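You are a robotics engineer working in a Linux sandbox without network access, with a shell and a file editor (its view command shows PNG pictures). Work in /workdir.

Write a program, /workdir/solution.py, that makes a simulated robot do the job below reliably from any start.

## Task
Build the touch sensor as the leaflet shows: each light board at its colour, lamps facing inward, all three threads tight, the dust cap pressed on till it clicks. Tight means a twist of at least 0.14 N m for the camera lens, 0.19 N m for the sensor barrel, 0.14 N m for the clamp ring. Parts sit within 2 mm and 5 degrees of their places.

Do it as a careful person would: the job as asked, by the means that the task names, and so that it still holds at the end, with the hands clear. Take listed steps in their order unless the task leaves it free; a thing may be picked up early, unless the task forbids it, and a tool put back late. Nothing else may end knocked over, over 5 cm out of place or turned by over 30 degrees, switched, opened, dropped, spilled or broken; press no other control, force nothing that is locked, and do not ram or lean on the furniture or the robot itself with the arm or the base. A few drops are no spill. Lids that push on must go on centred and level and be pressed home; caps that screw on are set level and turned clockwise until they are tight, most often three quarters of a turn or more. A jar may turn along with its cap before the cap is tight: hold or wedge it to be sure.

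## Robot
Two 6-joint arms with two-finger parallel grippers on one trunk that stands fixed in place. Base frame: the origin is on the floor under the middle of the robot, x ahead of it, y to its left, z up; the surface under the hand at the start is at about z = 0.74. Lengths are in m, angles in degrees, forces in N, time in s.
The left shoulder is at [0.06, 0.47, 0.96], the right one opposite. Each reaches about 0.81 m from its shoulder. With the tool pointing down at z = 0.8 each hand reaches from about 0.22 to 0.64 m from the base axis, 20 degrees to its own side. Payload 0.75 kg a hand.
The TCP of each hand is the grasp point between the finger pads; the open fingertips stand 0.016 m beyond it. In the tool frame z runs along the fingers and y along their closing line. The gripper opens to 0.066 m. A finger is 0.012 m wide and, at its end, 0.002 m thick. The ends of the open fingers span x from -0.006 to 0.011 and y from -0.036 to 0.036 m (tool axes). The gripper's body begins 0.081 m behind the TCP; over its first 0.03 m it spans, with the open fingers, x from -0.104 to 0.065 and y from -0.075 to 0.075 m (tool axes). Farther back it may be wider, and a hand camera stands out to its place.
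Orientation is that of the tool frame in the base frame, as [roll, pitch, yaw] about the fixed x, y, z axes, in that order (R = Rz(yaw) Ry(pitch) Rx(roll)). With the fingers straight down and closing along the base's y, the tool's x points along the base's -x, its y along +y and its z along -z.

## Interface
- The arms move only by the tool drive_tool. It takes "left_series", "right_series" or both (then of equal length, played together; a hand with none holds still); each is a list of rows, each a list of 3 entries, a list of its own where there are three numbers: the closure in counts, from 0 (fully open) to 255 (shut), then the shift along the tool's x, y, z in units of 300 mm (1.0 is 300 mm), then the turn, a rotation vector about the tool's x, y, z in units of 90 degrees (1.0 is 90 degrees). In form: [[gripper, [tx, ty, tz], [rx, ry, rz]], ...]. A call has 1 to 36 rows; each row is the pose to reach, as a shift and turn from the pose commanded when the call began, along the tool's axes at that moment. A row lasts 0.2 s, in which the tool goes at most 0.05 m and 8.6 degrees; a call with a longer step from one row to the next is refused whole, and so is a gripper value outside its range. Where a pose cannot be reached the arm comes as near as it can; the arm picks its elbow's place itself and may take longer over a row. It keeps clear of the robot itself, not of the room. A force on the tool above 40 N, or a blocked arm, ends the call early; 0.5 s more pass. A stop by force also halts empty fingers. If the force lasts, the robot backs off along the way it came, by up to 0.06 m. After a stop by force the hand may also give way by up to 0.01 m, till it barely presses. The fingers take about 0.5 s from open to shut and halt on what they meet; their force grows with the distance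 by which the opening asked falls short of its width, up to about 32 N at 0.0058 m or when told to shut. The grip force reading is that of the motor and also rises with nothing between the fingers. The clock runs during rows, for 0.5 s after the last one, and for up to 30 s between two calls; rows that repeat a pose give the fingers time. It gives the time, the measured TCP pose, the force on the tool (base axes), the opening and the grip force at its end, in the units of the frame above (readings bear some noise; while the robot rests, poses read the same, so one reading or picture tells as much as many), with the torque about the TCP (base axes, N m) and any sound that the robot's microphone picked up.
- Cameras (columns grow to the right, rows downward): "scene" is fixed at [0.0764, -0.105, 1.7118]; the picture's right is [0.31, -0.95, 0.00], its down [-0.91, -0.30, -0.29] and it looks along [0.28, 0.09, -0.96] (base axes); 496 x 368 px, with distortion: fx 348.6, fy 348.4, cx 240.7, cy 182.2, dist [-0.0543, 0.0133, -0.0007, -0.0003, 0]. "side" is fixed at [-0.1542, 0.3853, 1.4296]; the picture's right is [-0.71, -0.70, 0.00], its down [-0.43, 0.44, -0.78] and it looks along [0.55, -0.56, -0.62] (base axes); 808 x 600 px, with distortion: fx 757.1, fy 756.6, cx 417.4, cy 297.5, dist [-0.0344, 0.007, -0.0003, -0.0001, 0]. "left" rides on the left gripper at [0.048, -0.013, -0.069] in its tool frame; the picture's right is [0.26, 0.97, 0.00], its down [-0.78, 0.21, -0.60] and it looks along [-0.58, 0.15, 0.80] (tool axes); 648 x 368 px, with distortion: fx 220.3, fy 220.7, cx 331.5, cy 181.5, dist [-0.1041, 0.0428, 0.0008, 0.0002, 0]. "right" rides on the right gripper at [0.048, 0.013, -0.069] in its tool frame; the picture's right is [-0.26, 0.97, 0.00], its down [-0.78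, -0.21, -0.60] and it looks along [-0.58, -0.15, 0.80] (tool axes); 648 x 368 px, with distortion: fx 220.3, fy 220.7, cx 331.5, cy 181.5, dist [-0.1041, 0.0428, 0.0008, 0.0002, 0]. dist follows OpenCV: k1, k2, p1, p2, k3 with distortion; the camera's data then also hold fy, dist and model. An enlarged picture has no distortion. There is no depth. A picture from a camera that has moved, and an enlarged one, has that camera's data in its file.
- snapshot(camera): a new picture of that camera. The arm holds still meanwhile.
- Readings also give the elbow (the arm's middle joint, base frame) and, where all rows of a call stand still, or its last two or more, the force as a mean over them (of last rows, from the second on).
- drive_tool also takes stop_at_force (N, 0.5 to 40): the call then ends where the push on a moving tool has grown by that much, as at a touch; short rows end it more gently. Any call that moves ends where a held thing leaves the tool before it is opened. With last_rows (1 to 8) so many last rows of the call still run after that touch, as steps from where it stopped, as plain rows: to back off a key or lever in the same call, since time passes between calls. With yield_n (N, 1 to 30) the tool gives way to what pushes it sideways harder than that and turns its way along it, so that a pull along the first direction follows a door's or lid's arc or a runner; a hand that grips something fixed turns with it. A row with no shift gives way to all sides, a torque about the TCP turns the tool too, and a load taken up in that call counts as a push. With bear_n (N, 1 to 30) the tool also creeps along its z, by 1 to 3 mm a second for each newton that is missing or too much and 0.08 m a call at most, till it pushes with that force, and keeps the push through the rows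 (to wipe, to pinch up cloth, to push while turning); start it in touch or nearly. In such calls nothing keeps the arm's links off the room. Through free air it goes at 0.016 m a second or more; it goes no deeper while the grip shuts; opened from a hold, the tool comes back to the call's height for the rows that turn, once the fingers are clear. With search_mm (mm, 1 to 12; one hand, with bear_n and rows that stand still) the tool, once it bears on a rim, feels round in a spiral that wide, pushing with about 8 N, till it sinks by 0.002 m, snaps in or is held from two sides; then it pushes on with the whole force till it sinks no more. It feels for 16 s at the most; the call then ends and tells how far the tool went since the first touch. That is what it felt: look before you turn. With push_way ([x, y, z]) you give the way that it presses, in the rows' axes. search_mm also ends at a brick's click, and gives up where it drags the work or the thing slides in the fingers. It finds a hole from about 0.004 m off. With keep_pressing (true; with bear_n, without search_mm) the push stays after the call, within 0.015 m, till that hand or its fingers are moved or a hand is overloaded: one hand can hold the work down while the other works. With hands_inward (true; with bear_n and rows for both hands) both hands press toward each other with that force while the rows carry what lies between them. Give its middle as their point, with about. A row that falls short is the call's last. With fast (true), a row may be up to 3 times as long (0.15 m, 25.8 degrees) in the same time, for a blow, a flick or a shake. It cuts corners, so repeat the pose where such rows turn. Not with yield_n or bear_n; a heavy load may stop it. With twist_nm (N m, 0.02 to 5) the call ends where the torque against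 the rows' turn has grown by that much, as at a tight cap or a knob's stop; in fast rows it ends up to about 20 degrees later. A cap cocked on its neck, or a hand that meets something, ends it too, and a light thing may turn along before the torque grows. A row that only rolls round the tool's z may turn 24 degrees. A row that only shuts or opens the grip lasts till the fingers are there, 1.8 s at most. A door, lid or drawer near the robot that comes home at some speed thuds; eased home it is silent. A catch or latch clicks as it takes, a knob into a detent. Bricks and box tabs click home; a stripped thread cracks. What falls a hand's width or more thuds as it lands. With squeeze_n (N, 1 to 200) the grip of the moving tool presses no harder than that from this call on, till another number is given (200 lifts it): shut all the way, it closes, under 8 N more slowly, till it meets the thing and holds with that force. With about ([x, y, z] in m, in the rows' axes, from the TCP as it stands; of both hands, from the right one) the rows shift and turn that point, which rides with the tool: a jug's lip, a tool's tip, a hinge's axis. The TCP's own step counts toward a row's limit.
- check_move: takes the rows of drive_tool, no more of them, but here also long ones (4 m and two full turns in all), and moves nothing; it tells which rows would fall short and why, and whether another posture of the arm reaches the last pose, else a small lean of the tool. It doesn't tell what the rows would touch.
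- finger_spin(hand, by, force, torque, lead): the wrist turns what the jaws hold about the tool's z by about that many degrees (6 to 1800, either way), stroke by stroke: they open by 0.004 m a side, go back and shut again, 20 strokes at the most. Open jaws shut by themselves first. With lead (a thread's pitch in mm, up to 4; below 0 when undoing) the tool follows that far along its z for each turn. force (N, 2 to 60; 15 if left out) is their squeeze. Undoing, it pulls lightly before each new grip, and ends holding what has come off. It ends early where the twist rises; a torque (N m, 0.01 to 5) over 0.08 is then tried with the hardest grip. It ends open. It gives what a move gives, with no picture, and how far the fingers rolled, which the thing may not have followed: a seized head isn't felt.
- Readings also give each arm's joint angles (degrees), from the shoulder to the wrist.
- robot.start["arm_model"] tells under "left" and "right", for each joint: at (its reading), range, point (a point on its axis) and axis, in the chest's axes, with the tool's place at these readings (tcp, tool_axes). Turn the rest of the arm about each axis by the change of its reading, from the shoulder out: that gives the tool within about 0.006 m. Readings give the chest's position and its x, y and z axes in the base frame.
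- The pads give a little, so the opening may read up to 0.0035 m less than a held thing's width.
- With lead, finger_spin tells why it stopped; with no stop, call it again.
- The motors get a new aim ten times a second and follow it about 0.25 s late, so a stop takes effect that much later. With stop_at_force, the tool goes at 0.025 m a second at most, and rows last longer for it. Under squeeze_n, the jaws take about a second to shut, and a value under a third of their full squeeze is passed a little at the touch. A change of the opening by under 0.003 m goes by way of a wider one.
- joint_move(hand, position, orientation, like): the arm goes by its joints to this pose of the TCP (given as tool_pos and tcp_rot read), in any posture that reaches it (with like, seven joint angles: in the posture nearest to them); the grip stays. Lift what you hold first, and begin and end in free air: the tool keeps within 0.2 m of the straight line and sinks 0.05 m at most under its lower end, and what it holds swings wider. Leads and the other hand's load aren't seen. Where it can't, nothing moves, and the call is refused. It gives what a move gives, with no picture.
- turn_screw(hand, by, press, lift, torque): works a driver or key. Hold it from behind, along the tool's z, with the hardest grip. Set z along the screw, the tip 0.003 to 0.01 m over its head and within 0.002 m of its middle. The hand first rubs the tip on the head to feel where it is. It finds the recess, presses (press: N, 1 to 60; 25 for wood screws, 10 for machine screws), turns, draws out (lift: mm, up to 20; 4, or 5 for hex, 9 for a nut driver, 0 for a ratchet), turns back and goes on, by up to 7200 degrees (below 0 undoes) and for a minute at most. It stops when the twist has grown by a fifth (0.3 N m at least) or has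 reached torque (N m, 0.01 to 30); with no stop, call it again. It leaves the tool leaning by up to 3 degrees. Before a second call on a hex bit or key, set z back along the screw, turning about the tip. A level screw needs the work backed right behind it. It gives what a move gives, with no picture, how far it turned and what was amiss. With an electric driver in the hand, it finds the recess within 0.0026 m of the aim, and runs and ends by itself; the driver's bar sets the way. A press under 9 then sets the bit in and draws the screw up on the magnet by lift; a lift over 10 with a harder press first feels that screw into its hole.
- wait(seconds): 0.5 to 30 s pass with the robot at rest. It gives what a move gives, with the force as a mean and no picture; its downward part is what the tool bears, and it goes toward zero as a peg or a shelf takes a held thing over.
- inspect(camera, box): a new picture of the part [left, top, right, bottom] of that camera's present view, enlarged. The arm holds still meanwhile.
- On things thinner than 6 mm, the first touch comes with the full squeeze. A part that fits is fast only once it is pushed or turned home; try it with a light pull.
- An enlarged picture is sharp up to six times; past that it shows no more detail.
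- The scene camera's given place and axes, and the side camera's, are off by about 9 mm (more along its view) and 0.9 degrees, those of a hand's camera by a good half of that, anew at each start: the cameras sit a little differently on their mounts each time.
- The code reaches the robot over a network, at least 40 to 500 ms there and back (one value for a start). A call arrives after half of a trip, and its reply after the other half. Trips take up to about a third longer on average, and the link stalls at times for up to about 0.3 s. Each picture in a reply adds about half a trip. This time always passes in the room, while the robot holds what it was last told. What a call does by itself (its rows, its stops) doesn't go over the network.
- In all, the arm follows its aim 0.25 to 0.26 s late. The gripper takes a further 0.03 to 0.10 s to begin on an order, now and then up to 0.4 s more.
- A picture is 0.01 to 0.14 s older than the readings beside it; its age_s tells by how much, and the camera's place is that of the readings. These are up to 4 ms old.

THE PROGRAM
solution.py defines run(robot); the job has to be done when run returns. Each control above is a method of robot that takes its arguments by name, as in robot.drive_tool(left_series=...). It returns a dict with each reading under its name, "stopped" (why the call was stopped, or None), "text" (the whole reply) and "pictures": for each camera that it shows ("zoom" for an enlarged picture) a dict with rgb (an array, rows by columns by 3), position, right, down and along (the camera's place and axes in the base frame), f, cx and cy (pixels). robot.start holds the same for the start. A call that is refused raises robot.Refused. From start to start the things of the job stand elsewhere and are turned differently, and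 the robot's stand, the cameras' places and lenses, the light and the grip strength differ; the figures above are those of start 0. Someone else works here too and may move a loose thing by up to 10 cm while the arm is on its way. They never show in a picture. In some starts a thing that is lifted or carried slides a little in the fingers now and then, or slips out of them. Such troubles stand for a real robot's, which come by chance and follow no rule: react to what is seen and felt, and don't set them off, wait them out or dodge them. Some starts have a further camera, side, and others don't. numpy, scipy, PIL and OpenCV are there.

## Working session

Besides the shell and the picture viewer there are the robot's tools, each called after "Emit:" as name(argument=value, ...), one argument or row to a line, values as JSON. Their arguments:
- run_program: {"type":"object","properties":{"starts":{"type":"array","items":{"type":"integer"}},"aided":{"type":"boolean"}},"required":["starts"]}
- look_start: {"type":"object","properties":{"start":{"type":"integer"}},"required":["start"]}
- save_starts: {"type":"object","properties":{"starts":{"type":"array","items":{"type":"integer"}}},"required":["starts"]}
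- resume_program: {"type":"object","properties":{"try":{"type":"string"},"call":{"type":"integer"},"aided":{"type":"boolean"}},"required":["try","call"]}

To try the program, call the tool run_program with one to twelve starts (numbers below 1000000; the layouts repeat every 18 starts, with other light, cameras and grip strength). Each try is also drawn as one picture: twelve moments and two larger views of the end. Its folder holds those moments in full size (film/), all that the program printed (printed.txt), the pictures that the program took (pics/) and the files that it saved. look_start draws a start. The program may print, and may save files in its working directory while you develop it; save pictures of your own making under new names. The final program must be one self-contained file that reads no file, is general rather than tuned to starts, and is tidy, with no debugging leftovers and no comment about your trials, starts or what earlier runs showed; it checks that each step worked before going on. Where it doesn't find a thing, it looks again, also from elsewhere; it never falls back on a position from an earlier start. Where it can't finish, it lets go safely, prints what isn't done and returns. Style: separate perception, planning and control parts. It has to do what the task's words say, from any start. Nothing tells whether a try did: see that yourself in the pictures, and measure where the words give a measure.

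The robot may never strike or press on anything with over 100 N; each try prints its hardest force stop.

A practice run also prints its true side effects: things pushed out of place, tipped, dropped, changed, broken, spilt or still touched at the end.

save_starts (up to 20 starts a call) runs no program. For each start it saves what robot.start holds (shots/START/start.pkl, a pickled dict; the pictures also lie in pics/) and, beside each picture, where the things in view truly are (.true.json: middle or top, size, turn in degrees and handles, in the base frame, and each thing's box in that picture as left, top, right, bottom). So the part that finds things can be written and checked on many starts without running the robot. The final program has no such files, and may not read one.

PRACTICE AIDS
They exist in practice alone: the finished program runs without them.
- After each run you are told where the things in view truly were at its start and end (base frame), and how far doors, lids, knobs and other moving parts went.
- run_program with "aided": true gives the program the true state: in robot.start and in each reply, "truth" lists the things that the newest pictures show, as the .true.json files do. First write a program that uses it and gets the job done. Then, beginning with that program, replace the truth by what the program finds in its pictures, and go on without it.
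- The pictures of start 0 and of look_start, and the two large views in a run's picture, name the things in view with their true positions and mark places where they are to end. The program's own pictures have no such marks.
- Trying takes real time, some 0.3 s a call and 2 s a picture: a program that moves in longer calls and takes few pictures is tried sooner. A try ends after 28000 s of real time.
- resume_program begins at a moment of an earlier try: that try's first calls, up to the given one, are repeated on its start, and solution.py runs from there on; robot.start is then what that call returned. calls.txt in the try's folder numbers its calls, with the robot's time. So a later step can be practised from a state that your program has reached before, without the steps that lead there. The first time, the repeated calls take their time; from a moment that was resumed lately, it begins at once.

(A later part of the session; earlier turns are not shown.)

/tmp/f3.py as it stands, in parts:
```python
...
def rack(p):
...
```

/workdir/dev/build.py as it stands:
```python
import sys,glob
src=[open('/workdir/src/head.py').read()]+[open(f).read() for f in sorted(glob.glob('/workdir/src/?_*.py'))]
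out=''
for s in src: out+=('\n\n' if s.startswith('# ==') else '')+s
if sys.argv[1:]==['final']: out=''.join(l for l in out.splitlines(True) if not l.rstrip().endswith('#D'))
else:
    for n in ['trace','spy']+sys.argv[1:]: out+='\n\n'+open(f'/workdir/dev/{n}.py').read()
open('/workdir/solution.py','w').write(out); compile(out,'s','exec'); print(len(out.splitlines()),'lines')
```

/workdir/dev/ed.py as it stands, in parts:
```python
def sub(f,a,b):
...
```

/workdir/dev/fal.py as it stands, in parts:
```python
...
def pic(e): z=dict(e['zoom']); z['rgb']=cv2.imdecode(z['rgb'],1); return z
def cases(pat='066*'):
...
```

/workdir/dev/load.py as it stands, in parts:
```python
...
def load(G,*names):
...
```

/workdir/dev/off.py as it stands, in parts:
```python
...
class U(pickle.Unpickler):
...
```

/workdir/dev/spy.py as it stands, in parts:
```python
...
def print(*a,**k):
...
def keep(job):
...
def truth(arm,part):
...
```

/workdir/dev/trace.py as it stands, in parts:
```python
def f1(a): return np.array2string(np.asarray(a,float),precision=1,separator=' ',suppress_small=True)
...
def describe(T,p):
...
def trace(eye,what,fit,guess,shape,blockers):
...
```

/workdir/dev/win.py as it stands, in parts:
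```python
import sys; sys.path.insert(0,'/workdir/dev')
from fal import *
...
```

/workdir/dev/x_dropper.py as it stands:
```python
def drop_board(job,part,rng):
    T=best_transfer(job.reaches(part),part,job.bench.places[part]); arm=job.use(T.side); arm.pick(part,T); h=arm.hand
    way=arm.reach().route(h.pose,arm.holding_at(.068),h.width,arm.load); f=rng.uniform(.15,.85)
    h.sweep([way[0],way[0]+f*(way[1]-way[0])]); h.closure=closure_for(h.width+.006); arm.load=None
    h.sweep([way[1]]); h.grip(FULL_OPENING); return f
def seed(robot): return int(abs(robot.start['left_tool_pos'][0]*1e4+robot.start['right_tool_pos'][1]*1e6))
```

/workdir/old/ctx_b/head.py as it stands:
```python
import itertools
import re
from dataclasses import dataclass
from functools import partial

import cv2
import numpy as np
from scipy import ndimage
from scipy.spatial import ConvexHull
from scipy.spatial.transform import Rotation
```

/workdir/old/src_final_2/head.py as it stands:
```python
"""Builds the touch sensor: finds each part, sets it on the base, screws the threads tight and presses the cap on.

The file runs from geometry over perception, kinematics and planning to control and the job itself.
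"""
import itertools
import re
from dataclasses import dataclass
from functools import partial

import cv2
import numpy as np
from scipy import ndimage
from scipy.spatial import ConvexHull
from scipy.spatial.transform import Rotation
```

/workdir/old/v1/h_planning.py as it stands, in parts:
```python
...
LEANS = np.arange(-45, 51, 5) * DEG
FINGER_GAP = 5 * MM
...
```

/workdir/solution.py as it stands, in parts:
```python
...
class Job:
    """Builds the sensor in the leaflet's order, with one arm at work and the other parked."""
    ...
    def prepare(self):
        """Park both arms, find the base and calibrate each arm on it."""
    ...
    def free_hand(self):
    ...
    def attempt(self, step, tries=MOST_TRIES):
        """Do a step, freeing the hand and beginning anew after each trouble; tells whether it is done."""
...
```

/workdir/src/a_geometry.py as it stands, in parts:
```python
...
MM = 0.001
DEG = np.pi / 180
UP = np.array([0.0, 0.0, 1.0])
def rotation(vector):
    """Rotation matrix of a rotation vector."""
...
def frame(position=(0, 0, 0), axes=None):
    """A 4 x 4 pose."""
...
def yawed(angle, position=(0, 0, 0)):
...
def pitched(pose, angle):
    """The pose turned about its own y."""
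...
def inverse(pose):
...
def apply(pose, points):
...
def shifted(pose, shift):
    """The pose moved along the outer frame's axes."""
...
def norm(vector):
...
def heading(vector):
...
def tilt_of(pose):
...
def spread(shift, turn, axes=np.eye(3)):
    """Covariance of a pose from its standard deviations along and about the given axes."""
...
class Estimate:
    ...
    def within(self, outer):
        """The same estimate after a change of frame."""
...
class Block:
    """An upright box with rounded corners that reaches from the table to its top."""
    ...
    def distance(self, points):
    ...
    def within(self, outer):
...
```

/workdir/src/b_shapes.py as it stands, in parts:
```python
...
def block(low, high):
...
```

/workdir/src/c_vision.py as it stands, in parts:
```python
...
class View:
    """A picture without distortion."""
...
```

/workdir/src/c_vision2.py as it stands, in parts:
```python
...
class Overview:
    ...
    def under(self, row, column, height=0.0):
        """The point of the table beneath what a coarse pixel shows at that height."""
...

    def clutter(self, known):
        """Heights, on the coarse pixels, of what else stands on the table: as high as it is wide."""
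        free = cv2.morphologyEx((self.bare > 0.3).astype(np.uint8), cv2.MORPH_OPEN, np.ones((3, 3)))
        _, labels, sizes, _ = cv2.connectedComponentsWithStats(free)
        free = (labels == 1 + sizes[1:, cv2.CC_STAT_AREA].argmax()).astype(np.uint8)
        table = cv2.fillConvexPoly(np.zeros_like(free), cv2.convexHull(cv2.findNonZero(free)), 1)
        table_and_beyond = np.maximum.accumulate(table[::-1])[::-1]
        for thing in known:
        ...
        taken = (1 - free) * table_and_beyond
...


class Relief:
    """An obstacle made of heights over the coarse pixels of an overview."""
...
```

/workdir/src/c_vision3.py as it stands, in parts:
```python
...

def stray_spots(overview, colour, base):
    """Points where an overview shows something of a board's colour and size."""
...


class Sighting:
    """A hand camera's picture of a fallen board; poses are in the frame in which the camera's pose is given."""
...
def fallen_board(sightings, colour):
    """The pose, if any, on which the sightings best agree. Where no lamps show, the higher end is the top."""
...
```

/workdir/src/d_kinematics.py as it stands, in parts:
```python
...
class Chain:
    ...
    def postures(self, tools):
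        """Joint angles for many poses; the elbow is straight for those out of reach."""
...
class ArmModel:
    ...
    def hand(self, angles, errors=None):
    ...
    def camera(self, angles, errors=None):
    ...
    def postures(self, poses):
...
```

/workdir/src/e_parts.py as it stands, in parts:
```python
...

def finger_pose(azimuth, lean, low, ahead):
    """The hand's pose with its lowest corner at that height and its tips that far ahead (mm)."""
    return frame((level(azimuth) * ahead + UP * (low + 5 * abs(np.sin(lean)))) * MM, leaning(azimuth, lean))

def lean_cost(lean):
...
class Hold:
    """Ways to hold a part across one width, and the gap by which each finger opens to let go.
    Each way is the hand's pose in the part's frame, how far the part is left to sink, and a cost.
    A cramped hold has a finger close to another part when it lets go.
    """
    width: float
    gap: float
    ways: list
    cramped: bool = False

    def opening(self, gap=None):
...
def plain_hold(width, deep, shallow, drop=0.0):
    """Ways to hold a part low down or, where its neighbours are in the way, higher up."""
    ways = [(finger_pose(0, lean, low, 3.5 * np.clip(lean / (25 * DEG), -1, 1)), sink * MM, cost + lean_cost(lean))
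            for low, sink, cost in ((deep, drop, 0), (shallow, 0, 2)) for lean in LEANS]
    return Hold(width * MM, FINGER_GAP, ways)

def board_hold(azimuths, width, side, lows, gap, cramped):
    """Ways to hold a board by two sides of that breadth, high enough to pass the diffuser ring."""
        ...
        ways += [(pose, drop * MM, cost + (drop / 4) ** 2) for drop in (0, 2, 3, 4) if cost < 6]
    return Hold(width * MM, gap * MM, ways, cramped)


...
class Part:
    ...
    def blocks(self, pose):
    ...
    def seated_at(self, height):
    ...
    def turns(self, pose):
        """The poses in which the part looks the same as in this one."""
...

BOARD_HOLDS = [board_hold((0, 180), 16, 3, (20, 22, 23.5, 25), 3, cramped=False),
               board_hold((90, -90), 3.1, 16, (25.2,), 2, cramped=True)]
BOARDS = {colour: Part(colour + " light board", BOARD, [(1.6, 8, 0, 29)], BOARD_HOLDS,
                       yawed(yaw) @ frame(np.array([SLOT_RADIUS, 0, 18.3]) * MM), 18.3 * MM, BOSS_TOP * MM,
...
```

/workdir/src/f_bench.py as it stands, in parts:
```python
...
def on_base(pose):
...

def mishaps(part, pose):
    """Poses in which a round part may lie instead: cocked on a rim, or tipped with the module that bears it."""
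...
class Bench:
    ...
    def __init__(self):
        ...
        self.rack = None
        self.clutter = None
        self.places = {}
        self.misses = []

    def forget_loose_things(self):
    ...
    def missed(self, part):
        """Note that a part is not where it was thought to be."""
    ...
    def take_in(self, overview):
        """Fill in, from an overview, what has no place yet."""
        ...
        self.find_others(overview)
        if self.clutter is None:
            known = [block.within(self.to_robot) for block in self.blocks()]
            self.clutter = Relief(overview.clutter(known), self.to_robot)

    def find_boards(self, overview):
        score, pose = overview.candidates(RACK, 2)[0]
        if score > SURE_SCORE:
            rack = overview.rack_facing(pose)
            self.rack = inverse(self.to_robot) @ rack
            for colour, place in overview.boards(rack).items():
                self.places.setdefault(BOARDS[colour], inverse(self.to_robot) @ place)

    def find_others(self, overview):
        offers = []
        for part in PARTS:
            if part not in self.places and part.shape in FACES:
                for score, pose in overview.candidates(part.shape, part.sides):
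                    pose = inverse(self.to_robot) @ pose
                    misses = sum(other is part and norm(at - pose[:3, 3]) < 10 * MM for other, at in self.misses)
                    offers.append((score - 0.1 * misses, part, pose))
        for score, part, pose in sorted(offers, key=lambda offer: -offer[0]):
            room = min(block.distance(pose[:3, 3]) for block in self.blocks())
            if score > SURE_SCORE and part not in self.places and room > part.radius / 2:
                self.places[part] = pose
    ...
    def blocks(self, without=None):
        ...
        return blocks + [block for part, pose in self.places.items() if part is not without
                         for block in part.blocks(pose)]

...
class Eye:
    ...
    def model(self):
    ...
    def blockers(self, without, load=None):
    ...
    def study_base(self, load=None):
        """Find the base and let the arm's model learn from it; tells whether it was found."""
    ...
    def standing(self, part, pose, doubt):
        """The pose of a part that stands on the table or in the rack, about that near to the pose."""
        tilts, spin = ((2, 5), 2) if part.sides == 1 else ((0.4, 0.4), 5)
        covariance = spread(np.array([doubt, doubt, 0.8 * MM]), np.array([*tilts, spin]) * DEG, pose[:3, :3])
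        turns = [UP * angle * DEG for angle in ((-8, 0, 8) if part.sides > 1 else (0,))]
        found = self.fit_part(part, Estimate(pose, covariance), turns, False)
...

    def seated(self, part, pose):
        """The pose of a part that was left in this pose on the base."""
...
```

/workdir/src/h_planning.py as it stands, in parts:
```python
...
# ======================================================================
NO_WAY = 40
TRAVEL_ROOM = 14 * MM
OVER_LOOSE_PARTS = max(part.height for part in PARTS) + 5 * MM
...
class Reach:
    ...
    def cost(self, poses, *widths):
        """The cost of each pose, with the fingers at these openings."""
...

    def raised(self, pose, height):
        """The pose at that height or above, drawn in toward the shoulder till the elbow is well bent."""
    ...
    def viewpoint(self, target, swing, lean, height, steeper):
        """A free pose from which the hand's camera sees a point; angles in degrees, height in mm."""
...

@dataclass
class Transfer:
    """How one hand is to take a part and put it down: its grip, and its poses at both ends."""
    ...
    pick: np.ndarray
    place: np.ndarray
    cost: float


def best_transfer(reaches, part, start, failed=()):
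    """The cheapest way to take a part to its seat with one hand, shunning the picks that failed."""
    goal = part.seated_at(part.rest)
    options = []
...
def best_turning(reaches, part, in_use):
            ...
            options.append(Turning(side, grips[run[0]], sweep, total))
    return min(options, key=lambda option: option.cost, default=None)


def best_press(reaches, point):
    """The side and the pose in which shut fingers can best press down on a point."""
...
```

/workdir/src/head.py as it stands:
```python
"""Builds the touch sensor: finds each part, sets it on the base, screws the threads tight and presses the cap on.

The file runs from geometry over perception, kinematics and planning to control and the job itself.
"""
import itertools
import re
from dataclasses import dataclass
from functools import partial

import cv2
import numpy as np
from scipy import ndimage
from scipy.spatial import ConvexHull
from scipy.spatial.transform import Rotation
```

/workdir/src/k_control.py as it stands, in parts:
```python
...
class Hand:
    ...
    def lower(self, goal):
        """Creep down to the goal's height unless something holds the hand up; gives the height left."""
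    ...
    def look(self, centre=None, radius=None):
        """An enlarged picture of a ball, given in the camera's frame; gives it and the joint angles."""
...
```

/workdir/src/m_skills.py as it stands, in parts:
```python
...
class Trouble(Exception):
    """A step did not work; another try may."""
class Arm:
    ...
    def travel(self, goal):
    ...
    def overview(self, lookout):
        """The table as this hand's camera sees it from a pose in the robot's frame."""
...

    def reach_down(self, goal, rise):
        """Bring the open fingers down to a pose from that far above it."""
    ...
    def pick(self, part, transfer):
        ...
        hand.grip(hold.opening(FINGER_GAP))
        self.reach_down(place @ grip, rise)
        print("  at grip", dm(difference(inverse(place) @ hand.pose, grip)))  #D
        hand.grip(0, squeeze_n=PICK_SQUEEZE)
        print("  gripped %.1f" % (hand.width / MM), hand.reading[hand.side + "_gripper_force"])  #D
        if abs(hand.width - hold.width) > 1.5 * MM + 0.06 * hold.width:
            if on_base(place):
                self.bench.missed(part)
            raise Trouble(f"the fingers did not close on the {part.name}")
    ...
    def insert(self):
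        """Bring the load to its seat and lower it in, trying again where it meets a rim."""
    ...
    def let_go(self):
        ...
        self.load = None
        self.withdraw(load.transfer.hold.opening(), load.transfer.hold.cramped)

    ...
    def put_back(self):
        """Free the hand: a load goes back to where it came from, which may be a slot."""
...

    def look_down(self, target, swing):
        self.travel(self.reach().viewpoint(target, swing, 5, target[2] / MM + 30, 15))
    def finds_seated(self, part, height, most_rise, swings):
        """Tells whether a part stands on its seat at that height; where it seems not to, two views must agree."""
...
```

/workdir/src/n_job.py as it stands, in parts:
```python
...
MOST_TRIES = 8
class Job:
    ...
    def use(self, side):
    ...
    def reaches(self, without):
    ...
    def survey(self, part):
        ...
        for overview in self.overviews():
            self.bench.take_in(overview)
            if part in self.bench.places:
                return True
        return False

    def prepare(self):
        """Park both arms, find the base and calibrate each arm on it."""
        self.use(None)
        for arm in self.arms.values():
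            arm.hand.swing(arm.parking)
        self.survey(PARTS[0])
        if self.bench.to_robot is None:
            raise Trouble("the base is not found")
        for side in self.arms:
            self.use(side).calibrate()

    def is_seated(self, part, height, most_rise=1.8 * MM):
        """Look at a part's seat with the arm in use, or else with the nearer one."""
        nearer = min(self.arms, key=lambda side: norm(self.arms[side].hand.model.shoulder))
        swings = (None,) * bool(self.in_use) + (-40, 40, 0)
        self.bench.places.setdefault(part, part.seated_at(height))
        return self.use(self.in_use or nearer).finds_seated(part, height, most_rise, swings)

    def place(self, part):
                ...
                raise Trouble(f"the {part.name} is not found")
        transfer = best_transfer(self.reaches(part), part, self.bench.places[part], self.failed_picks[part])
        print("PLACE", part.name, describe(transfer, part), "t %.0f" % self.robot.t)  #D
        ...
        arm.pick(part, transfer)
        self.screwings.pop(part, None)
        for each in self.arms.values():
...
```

```bash
cd /workdir; cp -r src old/src_pre_recovery; cat dev/ed.py; cd dev; cat > /tmp/e1.py <<'EOF'
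import sys; sys.path.insert(0,'/workdir/dev')
from ed import sub
# parts
sub('e_parts','''    A cramped hold has a finger close to another part when it lets go.
    """
    width: float
    gap: float
    ways: list
    cramped: bool = False
''','''    A delicate hold is let go slowly. The dip is how much lower the fingers go to feel for the ground.
    """
    width: float
    gap: float
    ways: list
    delicate: bool = False
    dip: float = 0.0
''')
sub('e_parts','''def finger_pose(azimuth, lean, low, ahead):
    """The hand's pose with its lowest corner at that height and its tips that far ahead (mm)."""
''','''def finger_pose(azimuth, lean, low, ahead=None):
    """The hand's pose with its lowest corner at that height and its tips that far ahead (mm), or else that corner."""
    if ahead is None:
        ahead = 3.5 * np.clip(lean / (25 * DEG), -1, 1)
''')
sub('e_parts','''    ways = [(finger_pose(0, lean, low, 3.5 * np.clip(lean / (25 * DEG), -1, 1)), sink * MM, cost + lean_cost(lean))
''','''    ways = [(finger_pose(0, lean, low), sink * MM, cost + lean_cost(lean))
''')
sub('e_parts','lows, gap, cramped):','lows, gap, delicate):')
sub('e_parts','''    return Hold(width * MM, gap * MM, ways, cramped)
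''','''    return Hold(width * MM, gap * MM, ways, delicate)


def stray_hold(pose):
    """Ways to hold a board however it lies: near its top or its upper end, by two sides that are about plumb."""
    width, across = (16, pose[:3, 1]) if abs(pose[2, 1]) < 0.5 else (3.6, pose[:3, 0])
    deep = apply(pose, UP * (21 if pose[2, 2] > -0.3 else 8) * MM) - UP * 4 * MM
    ground = (pose @ BOARD_MIDDLE)[2, 3] - np.abs(pose[2, :3]) @ BOARD_SIZE / 2
    lift = max(ground + 2.2 * MM - deep[2], 0)
    site = inverse(pose) @ yawed(heading(across) + 90 * DEG, deep + UP * lift)
    ways = [(site @ finger_pose(azimuth, lean, 0), drop * MM, lean_cost(lean) + drop)
            for azimuth, lean, drop in itertools.product((0, np.pi), LEANS, (0, 6))]
    return Hold(width * MM, FINGER_GAP, ways, True, min(lift, 3.5 * MM))
''')
sub('e_parts','3, cramped=False)','3, delicate=False)')
sub('e_parts','2, cramped=True)','2, delicate=True)')
sub('m_skills','load.transfer.hold.cramped','load.transfer.hold.delicate')
sub('e_parts','''BOARDS = {colour''','''BOARD_LYINGS = [pitched(frame(np.array([14.5, 0, height]) * MM), -90 * DEG) @ yawed(quarter * 90 * DEG)
                for quarter, height in enumerate((2.7, 8, 1.55, 8))]
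BOARDS = {colour''')
# bench
sub('f_bench','''def mishaps(''','''def has_fallen(pose):
    return tilt_of(pose) > 20 * DEG


def room_taken(part, pose):
    """Blocks that cover a part, whether it stands or has fallen."""
    if on_base(pose) or not has_fallen(pose):
        return part.blocks(pose)
    ends = apply(pose, [np.zeros(3), UP * part.height])
    return [Block(yawed(heading(pose[:3, 2]), ends.mean(axis=0) * [1, 1, 0]),
                  np.array([norm((ends[1] - ends[0])[:2]) / 2, 0]), part.radius, ends[:, 2].max() + part.radius)]


def mishaps(''')
sub('f_bench','''        self.clutter = None
        self.places = {}
''','''        self.clutter = None
        self.clearings = []
        self.places = {}
''')
sub('f_bench','''        if self.clutter is None:
            known = [block.within(self.to_robot) for block in self.blocks()]
            self.clutter = Relief(overview.clutter(known), self.to_robot)
''','''        if self.clutter is None:
            self.map_table(overview)

    def map_table(self, overview):
        known = [block.within(self.to_robot) for block in self.blocks()]
        self.clutter = Relief(overview.clutter(known), self.to_robot)
        self.clearings = [apply(inverse(self.to_robot), point) for point in overview.clearings()]

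    def free_spots(self, without):
        """A few points of bare table around the base, well apart from each other and from all things."""
        spots, obstacles = [], self.obstacles(without)
        for point in sorted(self.clearings, key=norm):
            room = min(obstacle.distance(point + UP * 8 * MM) for obstacle in obstacles)
            if room > 35 * MM and all(norm(point - spot) > 75 * MM for spot in spots):
                spots.append(point)
        return spots[:9]

    def stray_spots(self, overview, colour):
        """The few points where a fallen board may lie, those nearest to its way from the rack first."""
        way = np.zeros(3) if self.rack is None else self.rack[:3, 3] / 2
        spots = [apply(inverse(self.to_robot), spot) for spot in tinted_spots(overview, colour, self.to_robot)]
        return sorted(spots, key=lambda spot: norm(spot - way))[:3]
''')
sub('c_vision3','def stray_spots(','def tinted_spots(')
sub('f_bench','''                         for block in part.blocks(pose)]''','''                         for block in room_taken(part, pose)]''')
sub('f_bench','''        """The pose of a part that stands on the table or in the rack, about that near to the pose."""
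        tilts, spin = ((2, 5), 2) if part.sides == 1 else ((0.4, 0.4), 5)
        covariance = spread(np.array([doubt, doubt, 0.8 * MM]), np.array([*tilts, spin]) * DEG, pose[:3, :3])
''','''        """The pose of a part that rests on the table or in the rack, about that near to the pose."""
        swings = (2, 5, 2) if part.sides == 1 and not has_fallen(pose) else (0.4, 0.4, 5)
        axes = rotation(UP * heading(pose[:3, 0]))
        covariance = spread(np.array([doubt, doubt, 0.8 * MM]), np.array(swings) * DEG, axes)
''')
sub('f_bench','''    def seated(self''','''    def sighting(self, part, spot):
        view, angles = self.hand.look(apply(inverse(self.model.camera(self.hand.angles)), spot), 38 * MM)
        return Sighting(view, self.model.camera(angles), self.blockers(part))

    def seated(self''')
sub('c_vision2','''    def clutter(self, known):
        """Heights, on the coarse pixels, of what else stands on the table: as high as it is wide."""
        free = cv2.morphologyEx((self.bare > 0.3).astype(np.uint8), cv2.MORPH_OPEN, np.ones((3, 3)))
        _, labels, sizes, _ = cv2.connectedComponentsWithStats(free)
        free = (labels == 1 + sizes[1:, cv2.CC_STAT_AREA].argmax()).astype(np.uint8)
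''','''    def bare_table(self):
        """A mask of the coarse pixels that show the table's top."""
        free = cv2.morphologyEx((self.bare > 0.3).astype(np.uint8), cv2.MORPH_OPEN, np.ones((3, 3)))
        _, labels, sizes, _ = cv2.connectedComponentsWithStats(free)
        return (labels == 1 + sizes[1:, cv2.CC_STAT_AREA].argmax()).astype(np.uint8)

    def clearings(self):
        """Points of a grid that have bare table all around them."""
        room = ndimage.distance_transform_edt(self.bare_table(), self.PITCH * MM)
        return [self.under(*pixel) for pixel in np.argwhere(room[::10, ::10] > 30 * MM) * 10]

    def clutter(self, known):
        """Heights, on the coarse pixels, of what else stands on the table: as high as it is wide."""
        free = self.bare_table()
''')
# planning
src=open('/workdir/src/h_planning.py').read()
a=src.index('def best_transfer('); b=src.index('@dataclass\nclass Turning')
new='''def cheapest(options):
    return min(options, key=lambda option: option.cost, default=None)


def transfers(reaches, part, holds, starts, goals, onward=0.0, failed=()):
    """For each start the cheapest way to a goal, with the cost of going on from there; failed picks are shunned."""
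    options = []
    for (side, reach), hold in itertools.product(reaches.items(), holds):
        grips, drops, costs = map(np.array, zip(*hold.ways))
        places = goals @ grips[:, None]
        places[..., 2, 3] += drops[:, None]
        at_place = reach.cost(places, hold.width, hold.opening())
        if part.thread:
            at_place = np.max([np.roll(at_place, step, axis=1) for step in range(4)], axis=0)
        at_place += reach.roll_cost(places) + onward
        costs += at_place.min(axis=1)
        kept = costs.argsort()[:MOST_PICKS // len(starts)]
        picks = starts @ grips[kept, None]
        totals = costs[kept, None] + reach.cost(picks, hold.width, hold.opening(FINGER_GAP)) + reach.roll_cost(picks)
        for pose in failed:
            totals += np.exp(-4 * (3 - np.einsum("gtij,ij->gt", picks[..., :3, :3], pose[:3, :3])))
        options.append([Transfer(side, hold, grips[way], drops[way], start @ grips[way],
                                 places[way, at_place[way].argmin()], total)
                        for start, way, total in zip(starts, kept[totals.argmin(axis=0)], totals.min(axis=0))])
    return [cheapest(each) for each in zip(*options)]


def best_seating(reaches, part, start, failed):
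    """The cheapest way to take a part to its seat with one hand."""
    goals = part.turns(part.seated_at(part.rest))
    return cheapest(transfers(reaches, part, part.holds, part.turns(start), goals, failed=failed))


def best_setting(reaches, board, start, spots, failed):
    """The cheapest way to set a board on one of the spots: upright for its seat or, failing that, lying better."""
    def costs_from(starts, holds, goals, onward=0.0):
        return np.array([transfer.cost for transfer in transfers(reaches, board, holds, starts, goals, onward)])

    def best_way(goals, onward):
        return transfers(reaches, board, [stray_hold(start)], start[None], goals, onward, failed)[0]

    stands = np.array([yawed(yaw, spot) for spot in spots for yaw in np.arange(0, 360, 30) * DEG])
    onward = costs_from(stands, board.holds, board.seat[None])
    onward -= onward.min()
    options = [best_way(stands, onward)]
    if options[0].cost > AWKWARD:
        options += [best_way(stands @ lying, DETOUR + costs_from(stands @ lying, [stray_hold(lying)], stands, onward))
                    for lying in BOARD_LYINGS]
    return cheapest(options)


def best_transfer(reaches, part, bench, failed):
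    """How to move a part next: to its seat or, if it is a board that has fallen or is hard to seat, to a free spot."""
    start = bench.places[part]
    fallen = part.colour and has_fallen(start)
    options = [] if fallen else [best_seating(reaches, part, start, failed)]
    if part.colour and (fallen or options[0].cost > 2 * AWKWARD) and (spots := bench.free_spots(part)):
        options.append(best_setting(reaches, part, start, spots, failed))
    return cheapest([option for option in options if option.cost < NO_WAY])


'''
open('/workdir/src/h_planning.py','w').write(src[:a]+new+src[b:])
sub('h_planning','NO_WAY = 40\n','DETOUR, AWKWARD, NO_WAY = 3, 10, 40\nMOST_PICKS = 6000\n')
sub('h_planning','''    def raised(self''','''    def roll_cost(self, poses):
        """A slight cost for each pose, which grows with the roll of the forearm."""
        return 0.1 * np.abs(self.model.postures(poses.reshape(-1, 4, 4))[:, 3]).reshape(poses.shape[:-2])

    def raised(self''')
sub('h_planning','''    place: np.ndarray
    cost: float
''','''    place: np.ndarray
    cost: float

    @property
    def goal(self):
        return self.place @ inverse(self.grip)
''')
sub('h_planning','''    return min(options, key=lambda option: option.cost, default=None)


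def best_press''','''    return cheapest(options)


def best_press''')
# skills
sub('m_skills','''    def reach_down(self''','''    def find_fallen(self, board, spot):
        """Look from several sides for a board that rests near a point; tells whether it is there."""
        sightings = []
        for swing in (-55, 0, 55):
            self.travel(self.reach().viewpoint(spot, swing, 5, 65, 15))
            self.eye.study_base()
            sightings.append(self.eye.sighting(board, spot))
        pose = fallen_board(sightings, board.colour)
        if pose is not None:
            self.bench.places[board] = pose
            print("  FALLEN", truth(self, board), f1(apply(self.bench.to_robot @ pose, BOARD_MIDDLE[:3, 3]) / MM), "tilt %.0f" % (tilt_of(pose) / DEG))  #D
        return pose is not None

    def reach_down(self''')
sub('m_skills','''        self.reach_down(place @ grip, rise)
''','''        self.reach_down(place @ grip, rise)
        if hold.dip:
            hand.lower(shifted(place @ grip, -UP * hold.dip))
''')
sub('m_skills','''            if on_base(place):
                self.bench.missed(part)''','''            if on_base(place) or part.colour:
                self.bench.missed(part)''')
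sub('m_skills','''    def look_down(self''','''    def set_down(self):
        """Set the board in the fingers on the table as planned, and look how it has come to rest."""
        board, goal = self.load.part, self.load.transfer.goal
        self.load.origin = shifted(goal, -UP * 1.5 * MM)
        self.put_back()
        if not self.find_fallen(board, apply(goal, BOARD_MIDDLE[:3, 3])):
            self.bench.missed(board)
            raise Trouble(f"the {board.name} is not where it was set down")

    def look_down(self''')
# job
sub('n_job','''            self.bench.take_in(overview)
            if part in self.bench.places:
                return True
        return False
''','''            self.bench.take_in(overview)
            if part in self.bench.places or (part.colour and self.find_stray(part, overview)):
                return True
        return False

    def nearer_side(self, point):
        return min(self.arms, key=lambda side: norm(self.arms[side].hand.model.shoulder - point))

    def find_stray(self, board, overview):
        """Look closely where an overview shows a board's colour; tells whether the board is found."""
        for spot in self.bench.stray_spots(overview, board.colour):
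            if self.use(self.nearer_side(spot)).find_fallen(board, spot):
                self.bench.map_table(overview)
                return True
        self.use(None)
        return False
''')
sub('n_job','''        nearer = min(self.arms, key=lambda side: norm(self.arms[side].hand.model.shoulder))
''','')
sub('n_job','''        return self.use(self.in_use or nearer).finds_seated(part, height, most_rise, swings)
''','''        return self.use(self.in_use or self.nearer_side(0)).finds_seated(part, height, most_rise, swings)

    def fetch(self, part):
        """Take a part up for its seat, if need be by way of the table; gives the arm that holds it."""
        for _ in range(MOST_TRIES):
            transfer = best_transfer(self.reaches(part), part, self.bench, self.failed_picks[part])
            if transfer is None:
                self.bench.missed(part)
                raise Trouble(f"no hand can take the {part.name} to its place")
            print("PLACE", part.name, describe(transfer, part), f1(transfer.goal[:3, 3] / MM), f1(transfer.goal[2, :3]), "t %.0f" % self.robot.t)  #D
            self.failed_picks[part].append(transfer.pick)
            arm = self.use(transfer.side)
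            arm.pick(part, transfer)
            if on_base(transfer.goal):
                return arm
            arm.set_down()
        raise Trouble(f"the {part.name} does not stay upright")
''')
src=open('/workdir/src/n_job.py').read()
a=src.index('        transfer = best_transfer(self.reaches(part), part, self.bench.places[part]'); b=src.index('        self.screwings.pop(part, None)')
open('/workdir/src/n_job.py','w').write(src[:a]+'        arm = self.fetch(part)\n'+src[b:])
EOF
python3 /tmp/e1.py; cat trace.py | head -40; cat win.py | head -30; python3 --version; ls ../runs/066_start*/ | head -30
```

```text
def sub(f,a,b):
    f='/workdir/src/'+f+'.py'; s=open(f).read(); assert s.count(a)==1,(f,a,s.count(a)); open(f,'w').write(s.replace(a,b))
def f1(a): return np.array2string(np.asarray(a,float),precision=1,separator=' ',suppress_small=True)
def dm(d): return f1(np.asarray(d)[:3]/MM)+f1(np.asarray(d)[3:]/DEG)
def describe(T,p):
    s='%s%.0f c%.1f'%(T.side[0],np.arcsin(-T.grip[2,0])/DEG,T.cost)
    if p.sides==1:
        az=heading(T.grip[:3,1])-np.pi/2; lean=np.arcsin(-T.grip[2,0])
        s+=' az%.0f lo%.0f ah%.0f dr%.0f'%(wrapped(az)/DEG,T.grip[2,3]/MM-5*abs(np.sin(lean)),T.grip[:3,3]@level(az)/MM,T.drop/MM)
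    return s
def trace(eye,what,fit,guess,shape,blockers):
    h=eye.hand; C=h.model.mount() if 'held' in what or 'fingers' in what else h.model.camera(h.angles)
    note('fit',what=what,pose=fit.pose,guess=guess,shape=[k for k,v in globals().items() if v is shape][:1],width=h.width,bl=[b.astype(np.float32) for b in blockers],n=h.robot.n,support=fit.support,camera=C,truth=h.robot.truth.get(what.replace(' held','')))
    print('   see#%d %s %.2f %d'%(h.robot.n,what,fit.support,fit.count),dm(difference(C@fit.pose,C@guess)))
import sys; sys.path.insert(0,'/workdir/dev')
from fal import *
import json
from mont import mont
setup(globals())
def shot(run,n):
    z=json.load(open(f'/workdir/runs/{run}/pics/{n:03d}_zoom.json')); z['rgb']=cv2.imread(f'/workdir/runs/{run}/pics/{n:03d}_zoom.png')[...,::-1].copy(); return z
def draw(z,shape,pose,bl=()):
    v=View(z); im=np.ascontiguousarray(np.clip(z['rgb'][...,::-1]*1.5,0,255).astype(np.uint8))
    for p in v.pixels(apply(pose,shape.seen_edges(pose,bl)[:,:3])): cv2.circle(im,(int(p[0]*4),int(p[1]*4)),5,(0,0,255),-1,16,2)
    return im
Python 3.13.15
../runs/066_start0/:
calls.txt
film
film.png
keep_90.pkl
log.pkl
out.txt
pics
printed.txt
solution.py

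../runs/066_start1/:
calls.txt
film
film.png
keep_95.pkl
log.pkl
out.txt
pics
printed.txt
solution.py

../runs/066_start11/:
calls.txt
film
film.png
keep_91.pkl
log.pkl
out.txt
pics
```

```bash
cd /workdir; cat /tmp/s4.py; cat dev/fal.py; cat > /tmp/s5.py <<'EOF'
import sys,time; sys.path.insert(0,'/workdir/dev')
exec(open('/workdir/dev/win.py').read())
for name,L,calls in cases():
    o=pickle.load(open(f'/tmp/ov_{name}.pkl','rb')); job=U(gzip.open(glob.glob(f'/workdir/runs/{name}/keep_*.pkl')[0],'rb')).load()[-1]
    B=job.bench; B.map_table(o)
    T={e['colour']:e['at'] for e in L if e['tag']=='lying'}
    for c in T:
        sp=B.stray_spots(o,c)
        print(name,c,'true',f1(T[c][:2]/MM),'known' if BOARDS[c] in B.places else '',[int(norm((p-T[c])[:2])/MM) for p in sp])
    print('   spots',[tuple((p[:2]/MM).round().astype(int).tolist()) for p in B.free_spots(None)])
EOF
python3 /tmp/s5.py
```

```text
import sys,time; sys.path.insert(0,'/workdir/dev')
exec(open('/workdir/dev/win.py').read())
D=pickle.load(open('/tmp/ly.pkl','rb')); ims=[];lab=[]
for i in range(0,len(D),2):
    S=[Sighting(View(z),e['camera'],e['blockers']) for _,e,z in D[i:i+2]]; e=D[i][1]; t=time.time(); P=fallen_board(S,e['colour'])
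    if P is not None: print(i,'tilt %.1f true %d'%(tilt_of(P)/DEG,e['truth']['tilt']),f1((apply(P,UP*.0145)-e['at'])/MM),'%.1fs'%(time.time()-t))
    for s in S:
        im=s.view.picture['rgb'][...,::-1].copy()
        if P is not None:
            p0=inverse(s.camera)@P
            for p in s.view.pixels(apply(p0,BOARD.seen_edges(p0,s.blockers)[:,:3])): cv2.circle(im,(int(p[0]*4),int(p[1]*4)),7,(0,255,255),-1,16,2)
        ims.append(im[:,138:510]); lab.append(len(ims)-1)
mont(ims,8,200,labels=lab)
import sys; sys.path.insert(0,'/workdir/dev')
from off import *
def pic(e): z=dict(e['zoom']); z['rgb']=cv2.imdecode(z['rgb'],1); return z
def cases(pat='066*'):
    for d in sorted(glob.glob('/workdir/runs/'+pat)):
        L=pickle.load(open(d+'/log.pkl','rb')); calls={e['n']:e for e in L if e['tag']=='call'}
        yield d.split('/')[-1],L,calls
import cv2
066_start0 green true [-139.6   47.3]  [18, 7]
066_start0 red true [-76.3  79.7]  [8, 301, 432]
   spots [(-4, 87), (19, -92), (99, -51), (76, 89), (-123, 5), (-100, -115), (100, -131), (34, 168), (21, -172)]
066_start1 blue true [-72.6  38.8]  [29, 24]
066_start1 red true [-27.4  54.4]  [27, 329]
   spots [(-8, -89), (94, 50), (-107, -8), (72, -110), (133, -30), (-46, 132), (74, 130), (-9, -169), (-166, 53)]
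066_start11 blue true [-74.5  25.7]  [6, 5]
066_start11 red true [-3.3 -6.9]  [8, 342]
   spots [(6, 87), (87, 28), (-93, -33), (87, -52), (86, 108), (47, -133), (-134, 46), (-93, -113), (6, 167)]
066_start2 red true [-38.5  41.4]  [17]
066_start2 green true [65.1 77.5]  [21, 420]
   spots [(-85, -1), (-4, -100), (95, -39), (-46, 99), (115, 41), (76, -119), (13, 160), (-165, -2), (-166, 78)]
066_start3 red true [-43.8 -78.2]  [8, 162, 288]
066_start3 green true [-101.3  244.8]  [8]
   spots [(87, 8), (7, 88), (-93, -12), (27, -92), (87, 88), (107, -72), (-93, -92), (107, -152), (-73, -172)]
066_start4 blue true [ 47.  166.3]  [12, 364]
066_start4 green true [-155.4  276.3]  [8]
   spots [(99, -5), (-101, -2), (78, -84), (21, 117), (101, 75), (-102, -81), (-3, -163), (-160, 59), (77, -164)]
066_start5 blue true [-88.5  65.6]  [2, 430]
066_start5 red true [-50.1  11.9]  [2, 297, 385]
   spots [(-88, -18), (92, 3), (91, 83), (-67, -118), (73, -117), (11, 142), (-7, -178), (91, 163), (74, -197)]
066_start6 red true [-29.8  25.6]  [13, 253]
066_start6 green true [-71.2 176.2]  [15]
   spots [(83, -1), (-97, -3), (-16, -102), (83, 79), (-96, -83), (62, 158), (5, -182), (-115, -163), (1, 218)]
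066_start8 red true [-0.8 17.1]  [18, 316]
066_start8 green true [33.7 62.5]  [10, 431]
   spots [(-87, -24), (92, 38), (-29, 97), (-7, -103), (73, -82), (-168, -5), (131, 118), (-9, 177), (-147, -104)]
066_start9 red true [-44.7 -96.8]  [8, 227, 505]
066_start9 blue true [ 12.4 146.2]  [6, 322]
   spots [(13, -88), (93, -8), (-47, 92), (93, -88), (113, 72), (-147, -68), (93, 152), (-167, 72), (-147, -148)]
```

```bash
cd /workdir; cat > /tmp/s6.py <<'EOF'
import sys,time; sys.path.insert(0,'/workdir/dev')
exec(open('/workdir/dev/win.py').read())
exec(open('/workdir/dev/trace.py').read())
for i,(name,L,calls) in enumerate(cases()):
    if i%2!=int(sys.argv[1]): continue
    o=pickle.load(open(f'/tmp/ov_{name}.pkl','rb')); job=U(gzip.open(glob.glob(f'/workdir/runs/{name}/keep_*.pkl')[0],'rb')).load()[-1]
    B=job.bench
    for c in {e['colour'] for e in L if e['tag']=='lying'}:
        S=[Sighting(View(pic(calls[e['n']])),e['camera'],e['blockers']) for e in L if e['tag']=='lying' and e['colour']==c]
        B.places[BOARDS[c]]=fallen_board(S,c)
    B.map_table(o)
    for c in {e['colour'] for e in L if e['tag']=='lying'}:
        p=BOARDS[c]; t=time.time(); P=B.places[p]; T=best_transfer(job.reaches(p),p,B,[])
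        if T is None:
            T=best_setting(job.reaches(p),p,P,B.free_spots(p),[]); print('NONE',end=' ')
        print(name,c,f1(apply(P,UP*.0145)/MM),f1(P[2,:3]),T.side,'c%.1f'%T.cost,'w%.0f dip%.1f'%(T.hold.width/MM,T.hold.dip/MM),'lean %.0f -> %.0f'%(np.arcsin(-T.pick[2,0])/DEG,np.arcsin(-T.place[2,0])/DEG),f1(T.goal[:3,3]/MM),f1(T.goal[2,:3]),'%.0fs'%(time.time()-t),flush=True)
EOF
(OMP_NUM_THREADS=1 python3 /tmp/s6.py 0 > /tmp/o0.txt 2>&1 &  OMP_NUM_THREADS=1 python3 /tmp/s6.py 1 > /tmp/o1.txt 2>&1; wait); grep -hv fallen /tmp/o0.txt /tmp/o1.txt
```

```text
066_start0 green [-134.2   52.8    1.5] [-1. -0.  0.] left c3.5 w16 dip3.5 lean -30 -> 59 [-122.7    4.7   -0. ] [ 0. -0.  1.] 4s
066_start0 red [-69.7  84.4   2.5] [1.  0.  0.1] right c21.4 w16 dip2.7 lean 50 -> 45 [-129.7  -23.     2.7] [ 1.  0. -0.] 19s
066_start11 blue [-69.2  29.3   1.9] [-1.  0.  0.] left c1.0 w16 dip3.5 lean 40 -> -49 [-153.6   46.2   -0. ] [-0. -0.  1.] 8s
066_start11 red [ 2.7 -4.7 32.2] [0.1 0.8 0.6] right c1.3 w4 dip0.0 lean 40 -> -16 [-93.1 -33.4   0. ] [-0. -0.  1.] 10s
066_start3 green [-97.6 237.3   3. ] [-1.  0.  0.] left c24.4 w16 dip3.5 lean 5 -> 4 [-99.9   0.4   1.6] [-1. -0. -0.] 32s
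066_start3 red [-39.2 -86.2   1.3] [-1.  0.  0.] right c2.0 w16 dip3.5 lean 40 -> -48 [ -72.9 -172.2   -0. ] [0. 0. 1.] 9s
066_start5 blue [-88.5  64.1   2.6] [-1.  0. -0.] left c1.9 w16 dip3.5 lean -35 -> 55 [-87.7 -38.4  -0. ] [-0.  0.  1.] 9s
066_start5 red [-49.9  10.    9.3] [0.8 0.6 0.3] left c8.7 w4 dip0.0 lean 25 -> -42 [ -67.1 -118.2   -0. ] [-0. -0.  1.] 9s
066_start8 green [24. 65.  3.] [ 1.  -0.   0.1] left c14.7 w16 dip2.8 lean 40 -> -45 [-28.6  96.9  -0. ] [0. 0. 1.] 32s
066_start8 red [-10.3  19.7  40.4] [ 0. -0.  1.] left c1.8 w16 dip0.0 lean 51 -> 50 [17.5  0.  18.3] [0. 0. 1.] 2s
066_start1 blue [-93.6  47.2  13.1] [-1. -0.  0.] left c1.0 w16 dip3.5 lean 40 -> -49 [-166.5   52.8    0. ] [-0. -0.  1.] 7s
066_start1 red [-48.2  62.9  15.2] [ 0. -0.  1.] right c0.0 w16 dip0.0 lean 6 -> 5 [17.5  0.  18.3] [-0.  0.  1.] 3s
066_start2 green [82.7 77.2  2.3] [-1. -0.  0.] right c23.2 w16 dip3.5 lean 50 -> 49 [-178.5   70.8    1.5] [-1. -0. -0.] 31s
066_start2 red [-21.6  41.5  10.8] [-1. -0.  0.] left c7.4 w16 dip3.5 lean 45 -> 44 [-151.4   78.1    1.6] [-1. -0. -0.] 42s
066_start4 blue [ 58.  169.8   6.9] [-0.  1.  0.] left c5.6 w4 dip0.0 lean 45 -> -45 [-159.7   59.4    0. ] [-0. -0.  1.] 5s
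066_start4 green [-147.1  277.     1.4] [-1. -0.  0.] left c2.6 w16 dip3.5 lean 40 -> -49 [-159.7   59.4    0. ] [-0.  0.  1.] 5s
066_start6 green [-61.4 189.    2.5] [ 1. -0.  0.] left c5.8 w16 dip3.5 lean -30 -> 60 [-96.5  -3.1   0. ] [ 0. -0.  1.] 5s
066_start6 red [-21.   38.2   9.6] [-1.  0.  0.] right c14.0 w16 dip3.5 lean 55 -> -34 [-95.8 -83.1   0. ] [-0. -0.  1.] 20s
066_start9 blue [ 11.1 154.    6.6] [ 0. -1.  0.] left c2.0 w4 dip0.0 lean -30 -> 59 [-46.6  92.2   0. ] [ 0. -0.  1.] 10s
066_start9 red [-46.2 -89.5   2.2] [1.  0.  0.1] left c2.1 w16 dip2.9 lean -30 -> 55 [-166.6   72.3   -0. ] [-0.  0.  1.] 9s
```

```bash
cd /workdir; cat > dev/x_rec.py <<'EOF'
def go(robot):
    job=Job(robot); job.prepare(); rng=np.random.default_rng(seed(robot))
    parts=[BOARDS[c] for c in rng.permutation(['blue','red','green'])[:2]]
    for p in parts:
        try: drop_board(job,p,rng)
        except Trouble as e: _print('drop',e); job.free_hand()
    job.use(None); robot.snapshot(camera='scene'); keep(job)
    for p in parts:
        t=robot.truth[p.name]; _print(p.colour,'dropped tilt',t['tilt'],t['foot_top_z'])
    for p in parts:
        job.bench.places.pop(p,None); n=robot.n
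        ok=job.attempt(partial(job.place,p),4); job.free_hand()
        t=robot.truth[p.name]; _print(p.colour,'OK' if ok else 'FAILED',t['tilt'],t['foot_top_z'],robot.n-n,'calls')
    job.use(None)
EOF
sed -i 's/T=best_transfer(job.reaches(part),part,job.bench.places\[part\])/T=best_transfer(job.reaches(part),part,job.bench,[])/' dev/x_dropper.py; python3 dev/build.py x_dropper x_rec; python3 -c "import ast;ast.parse(open('solution.py').read())"
```

```text
2635 lines
```

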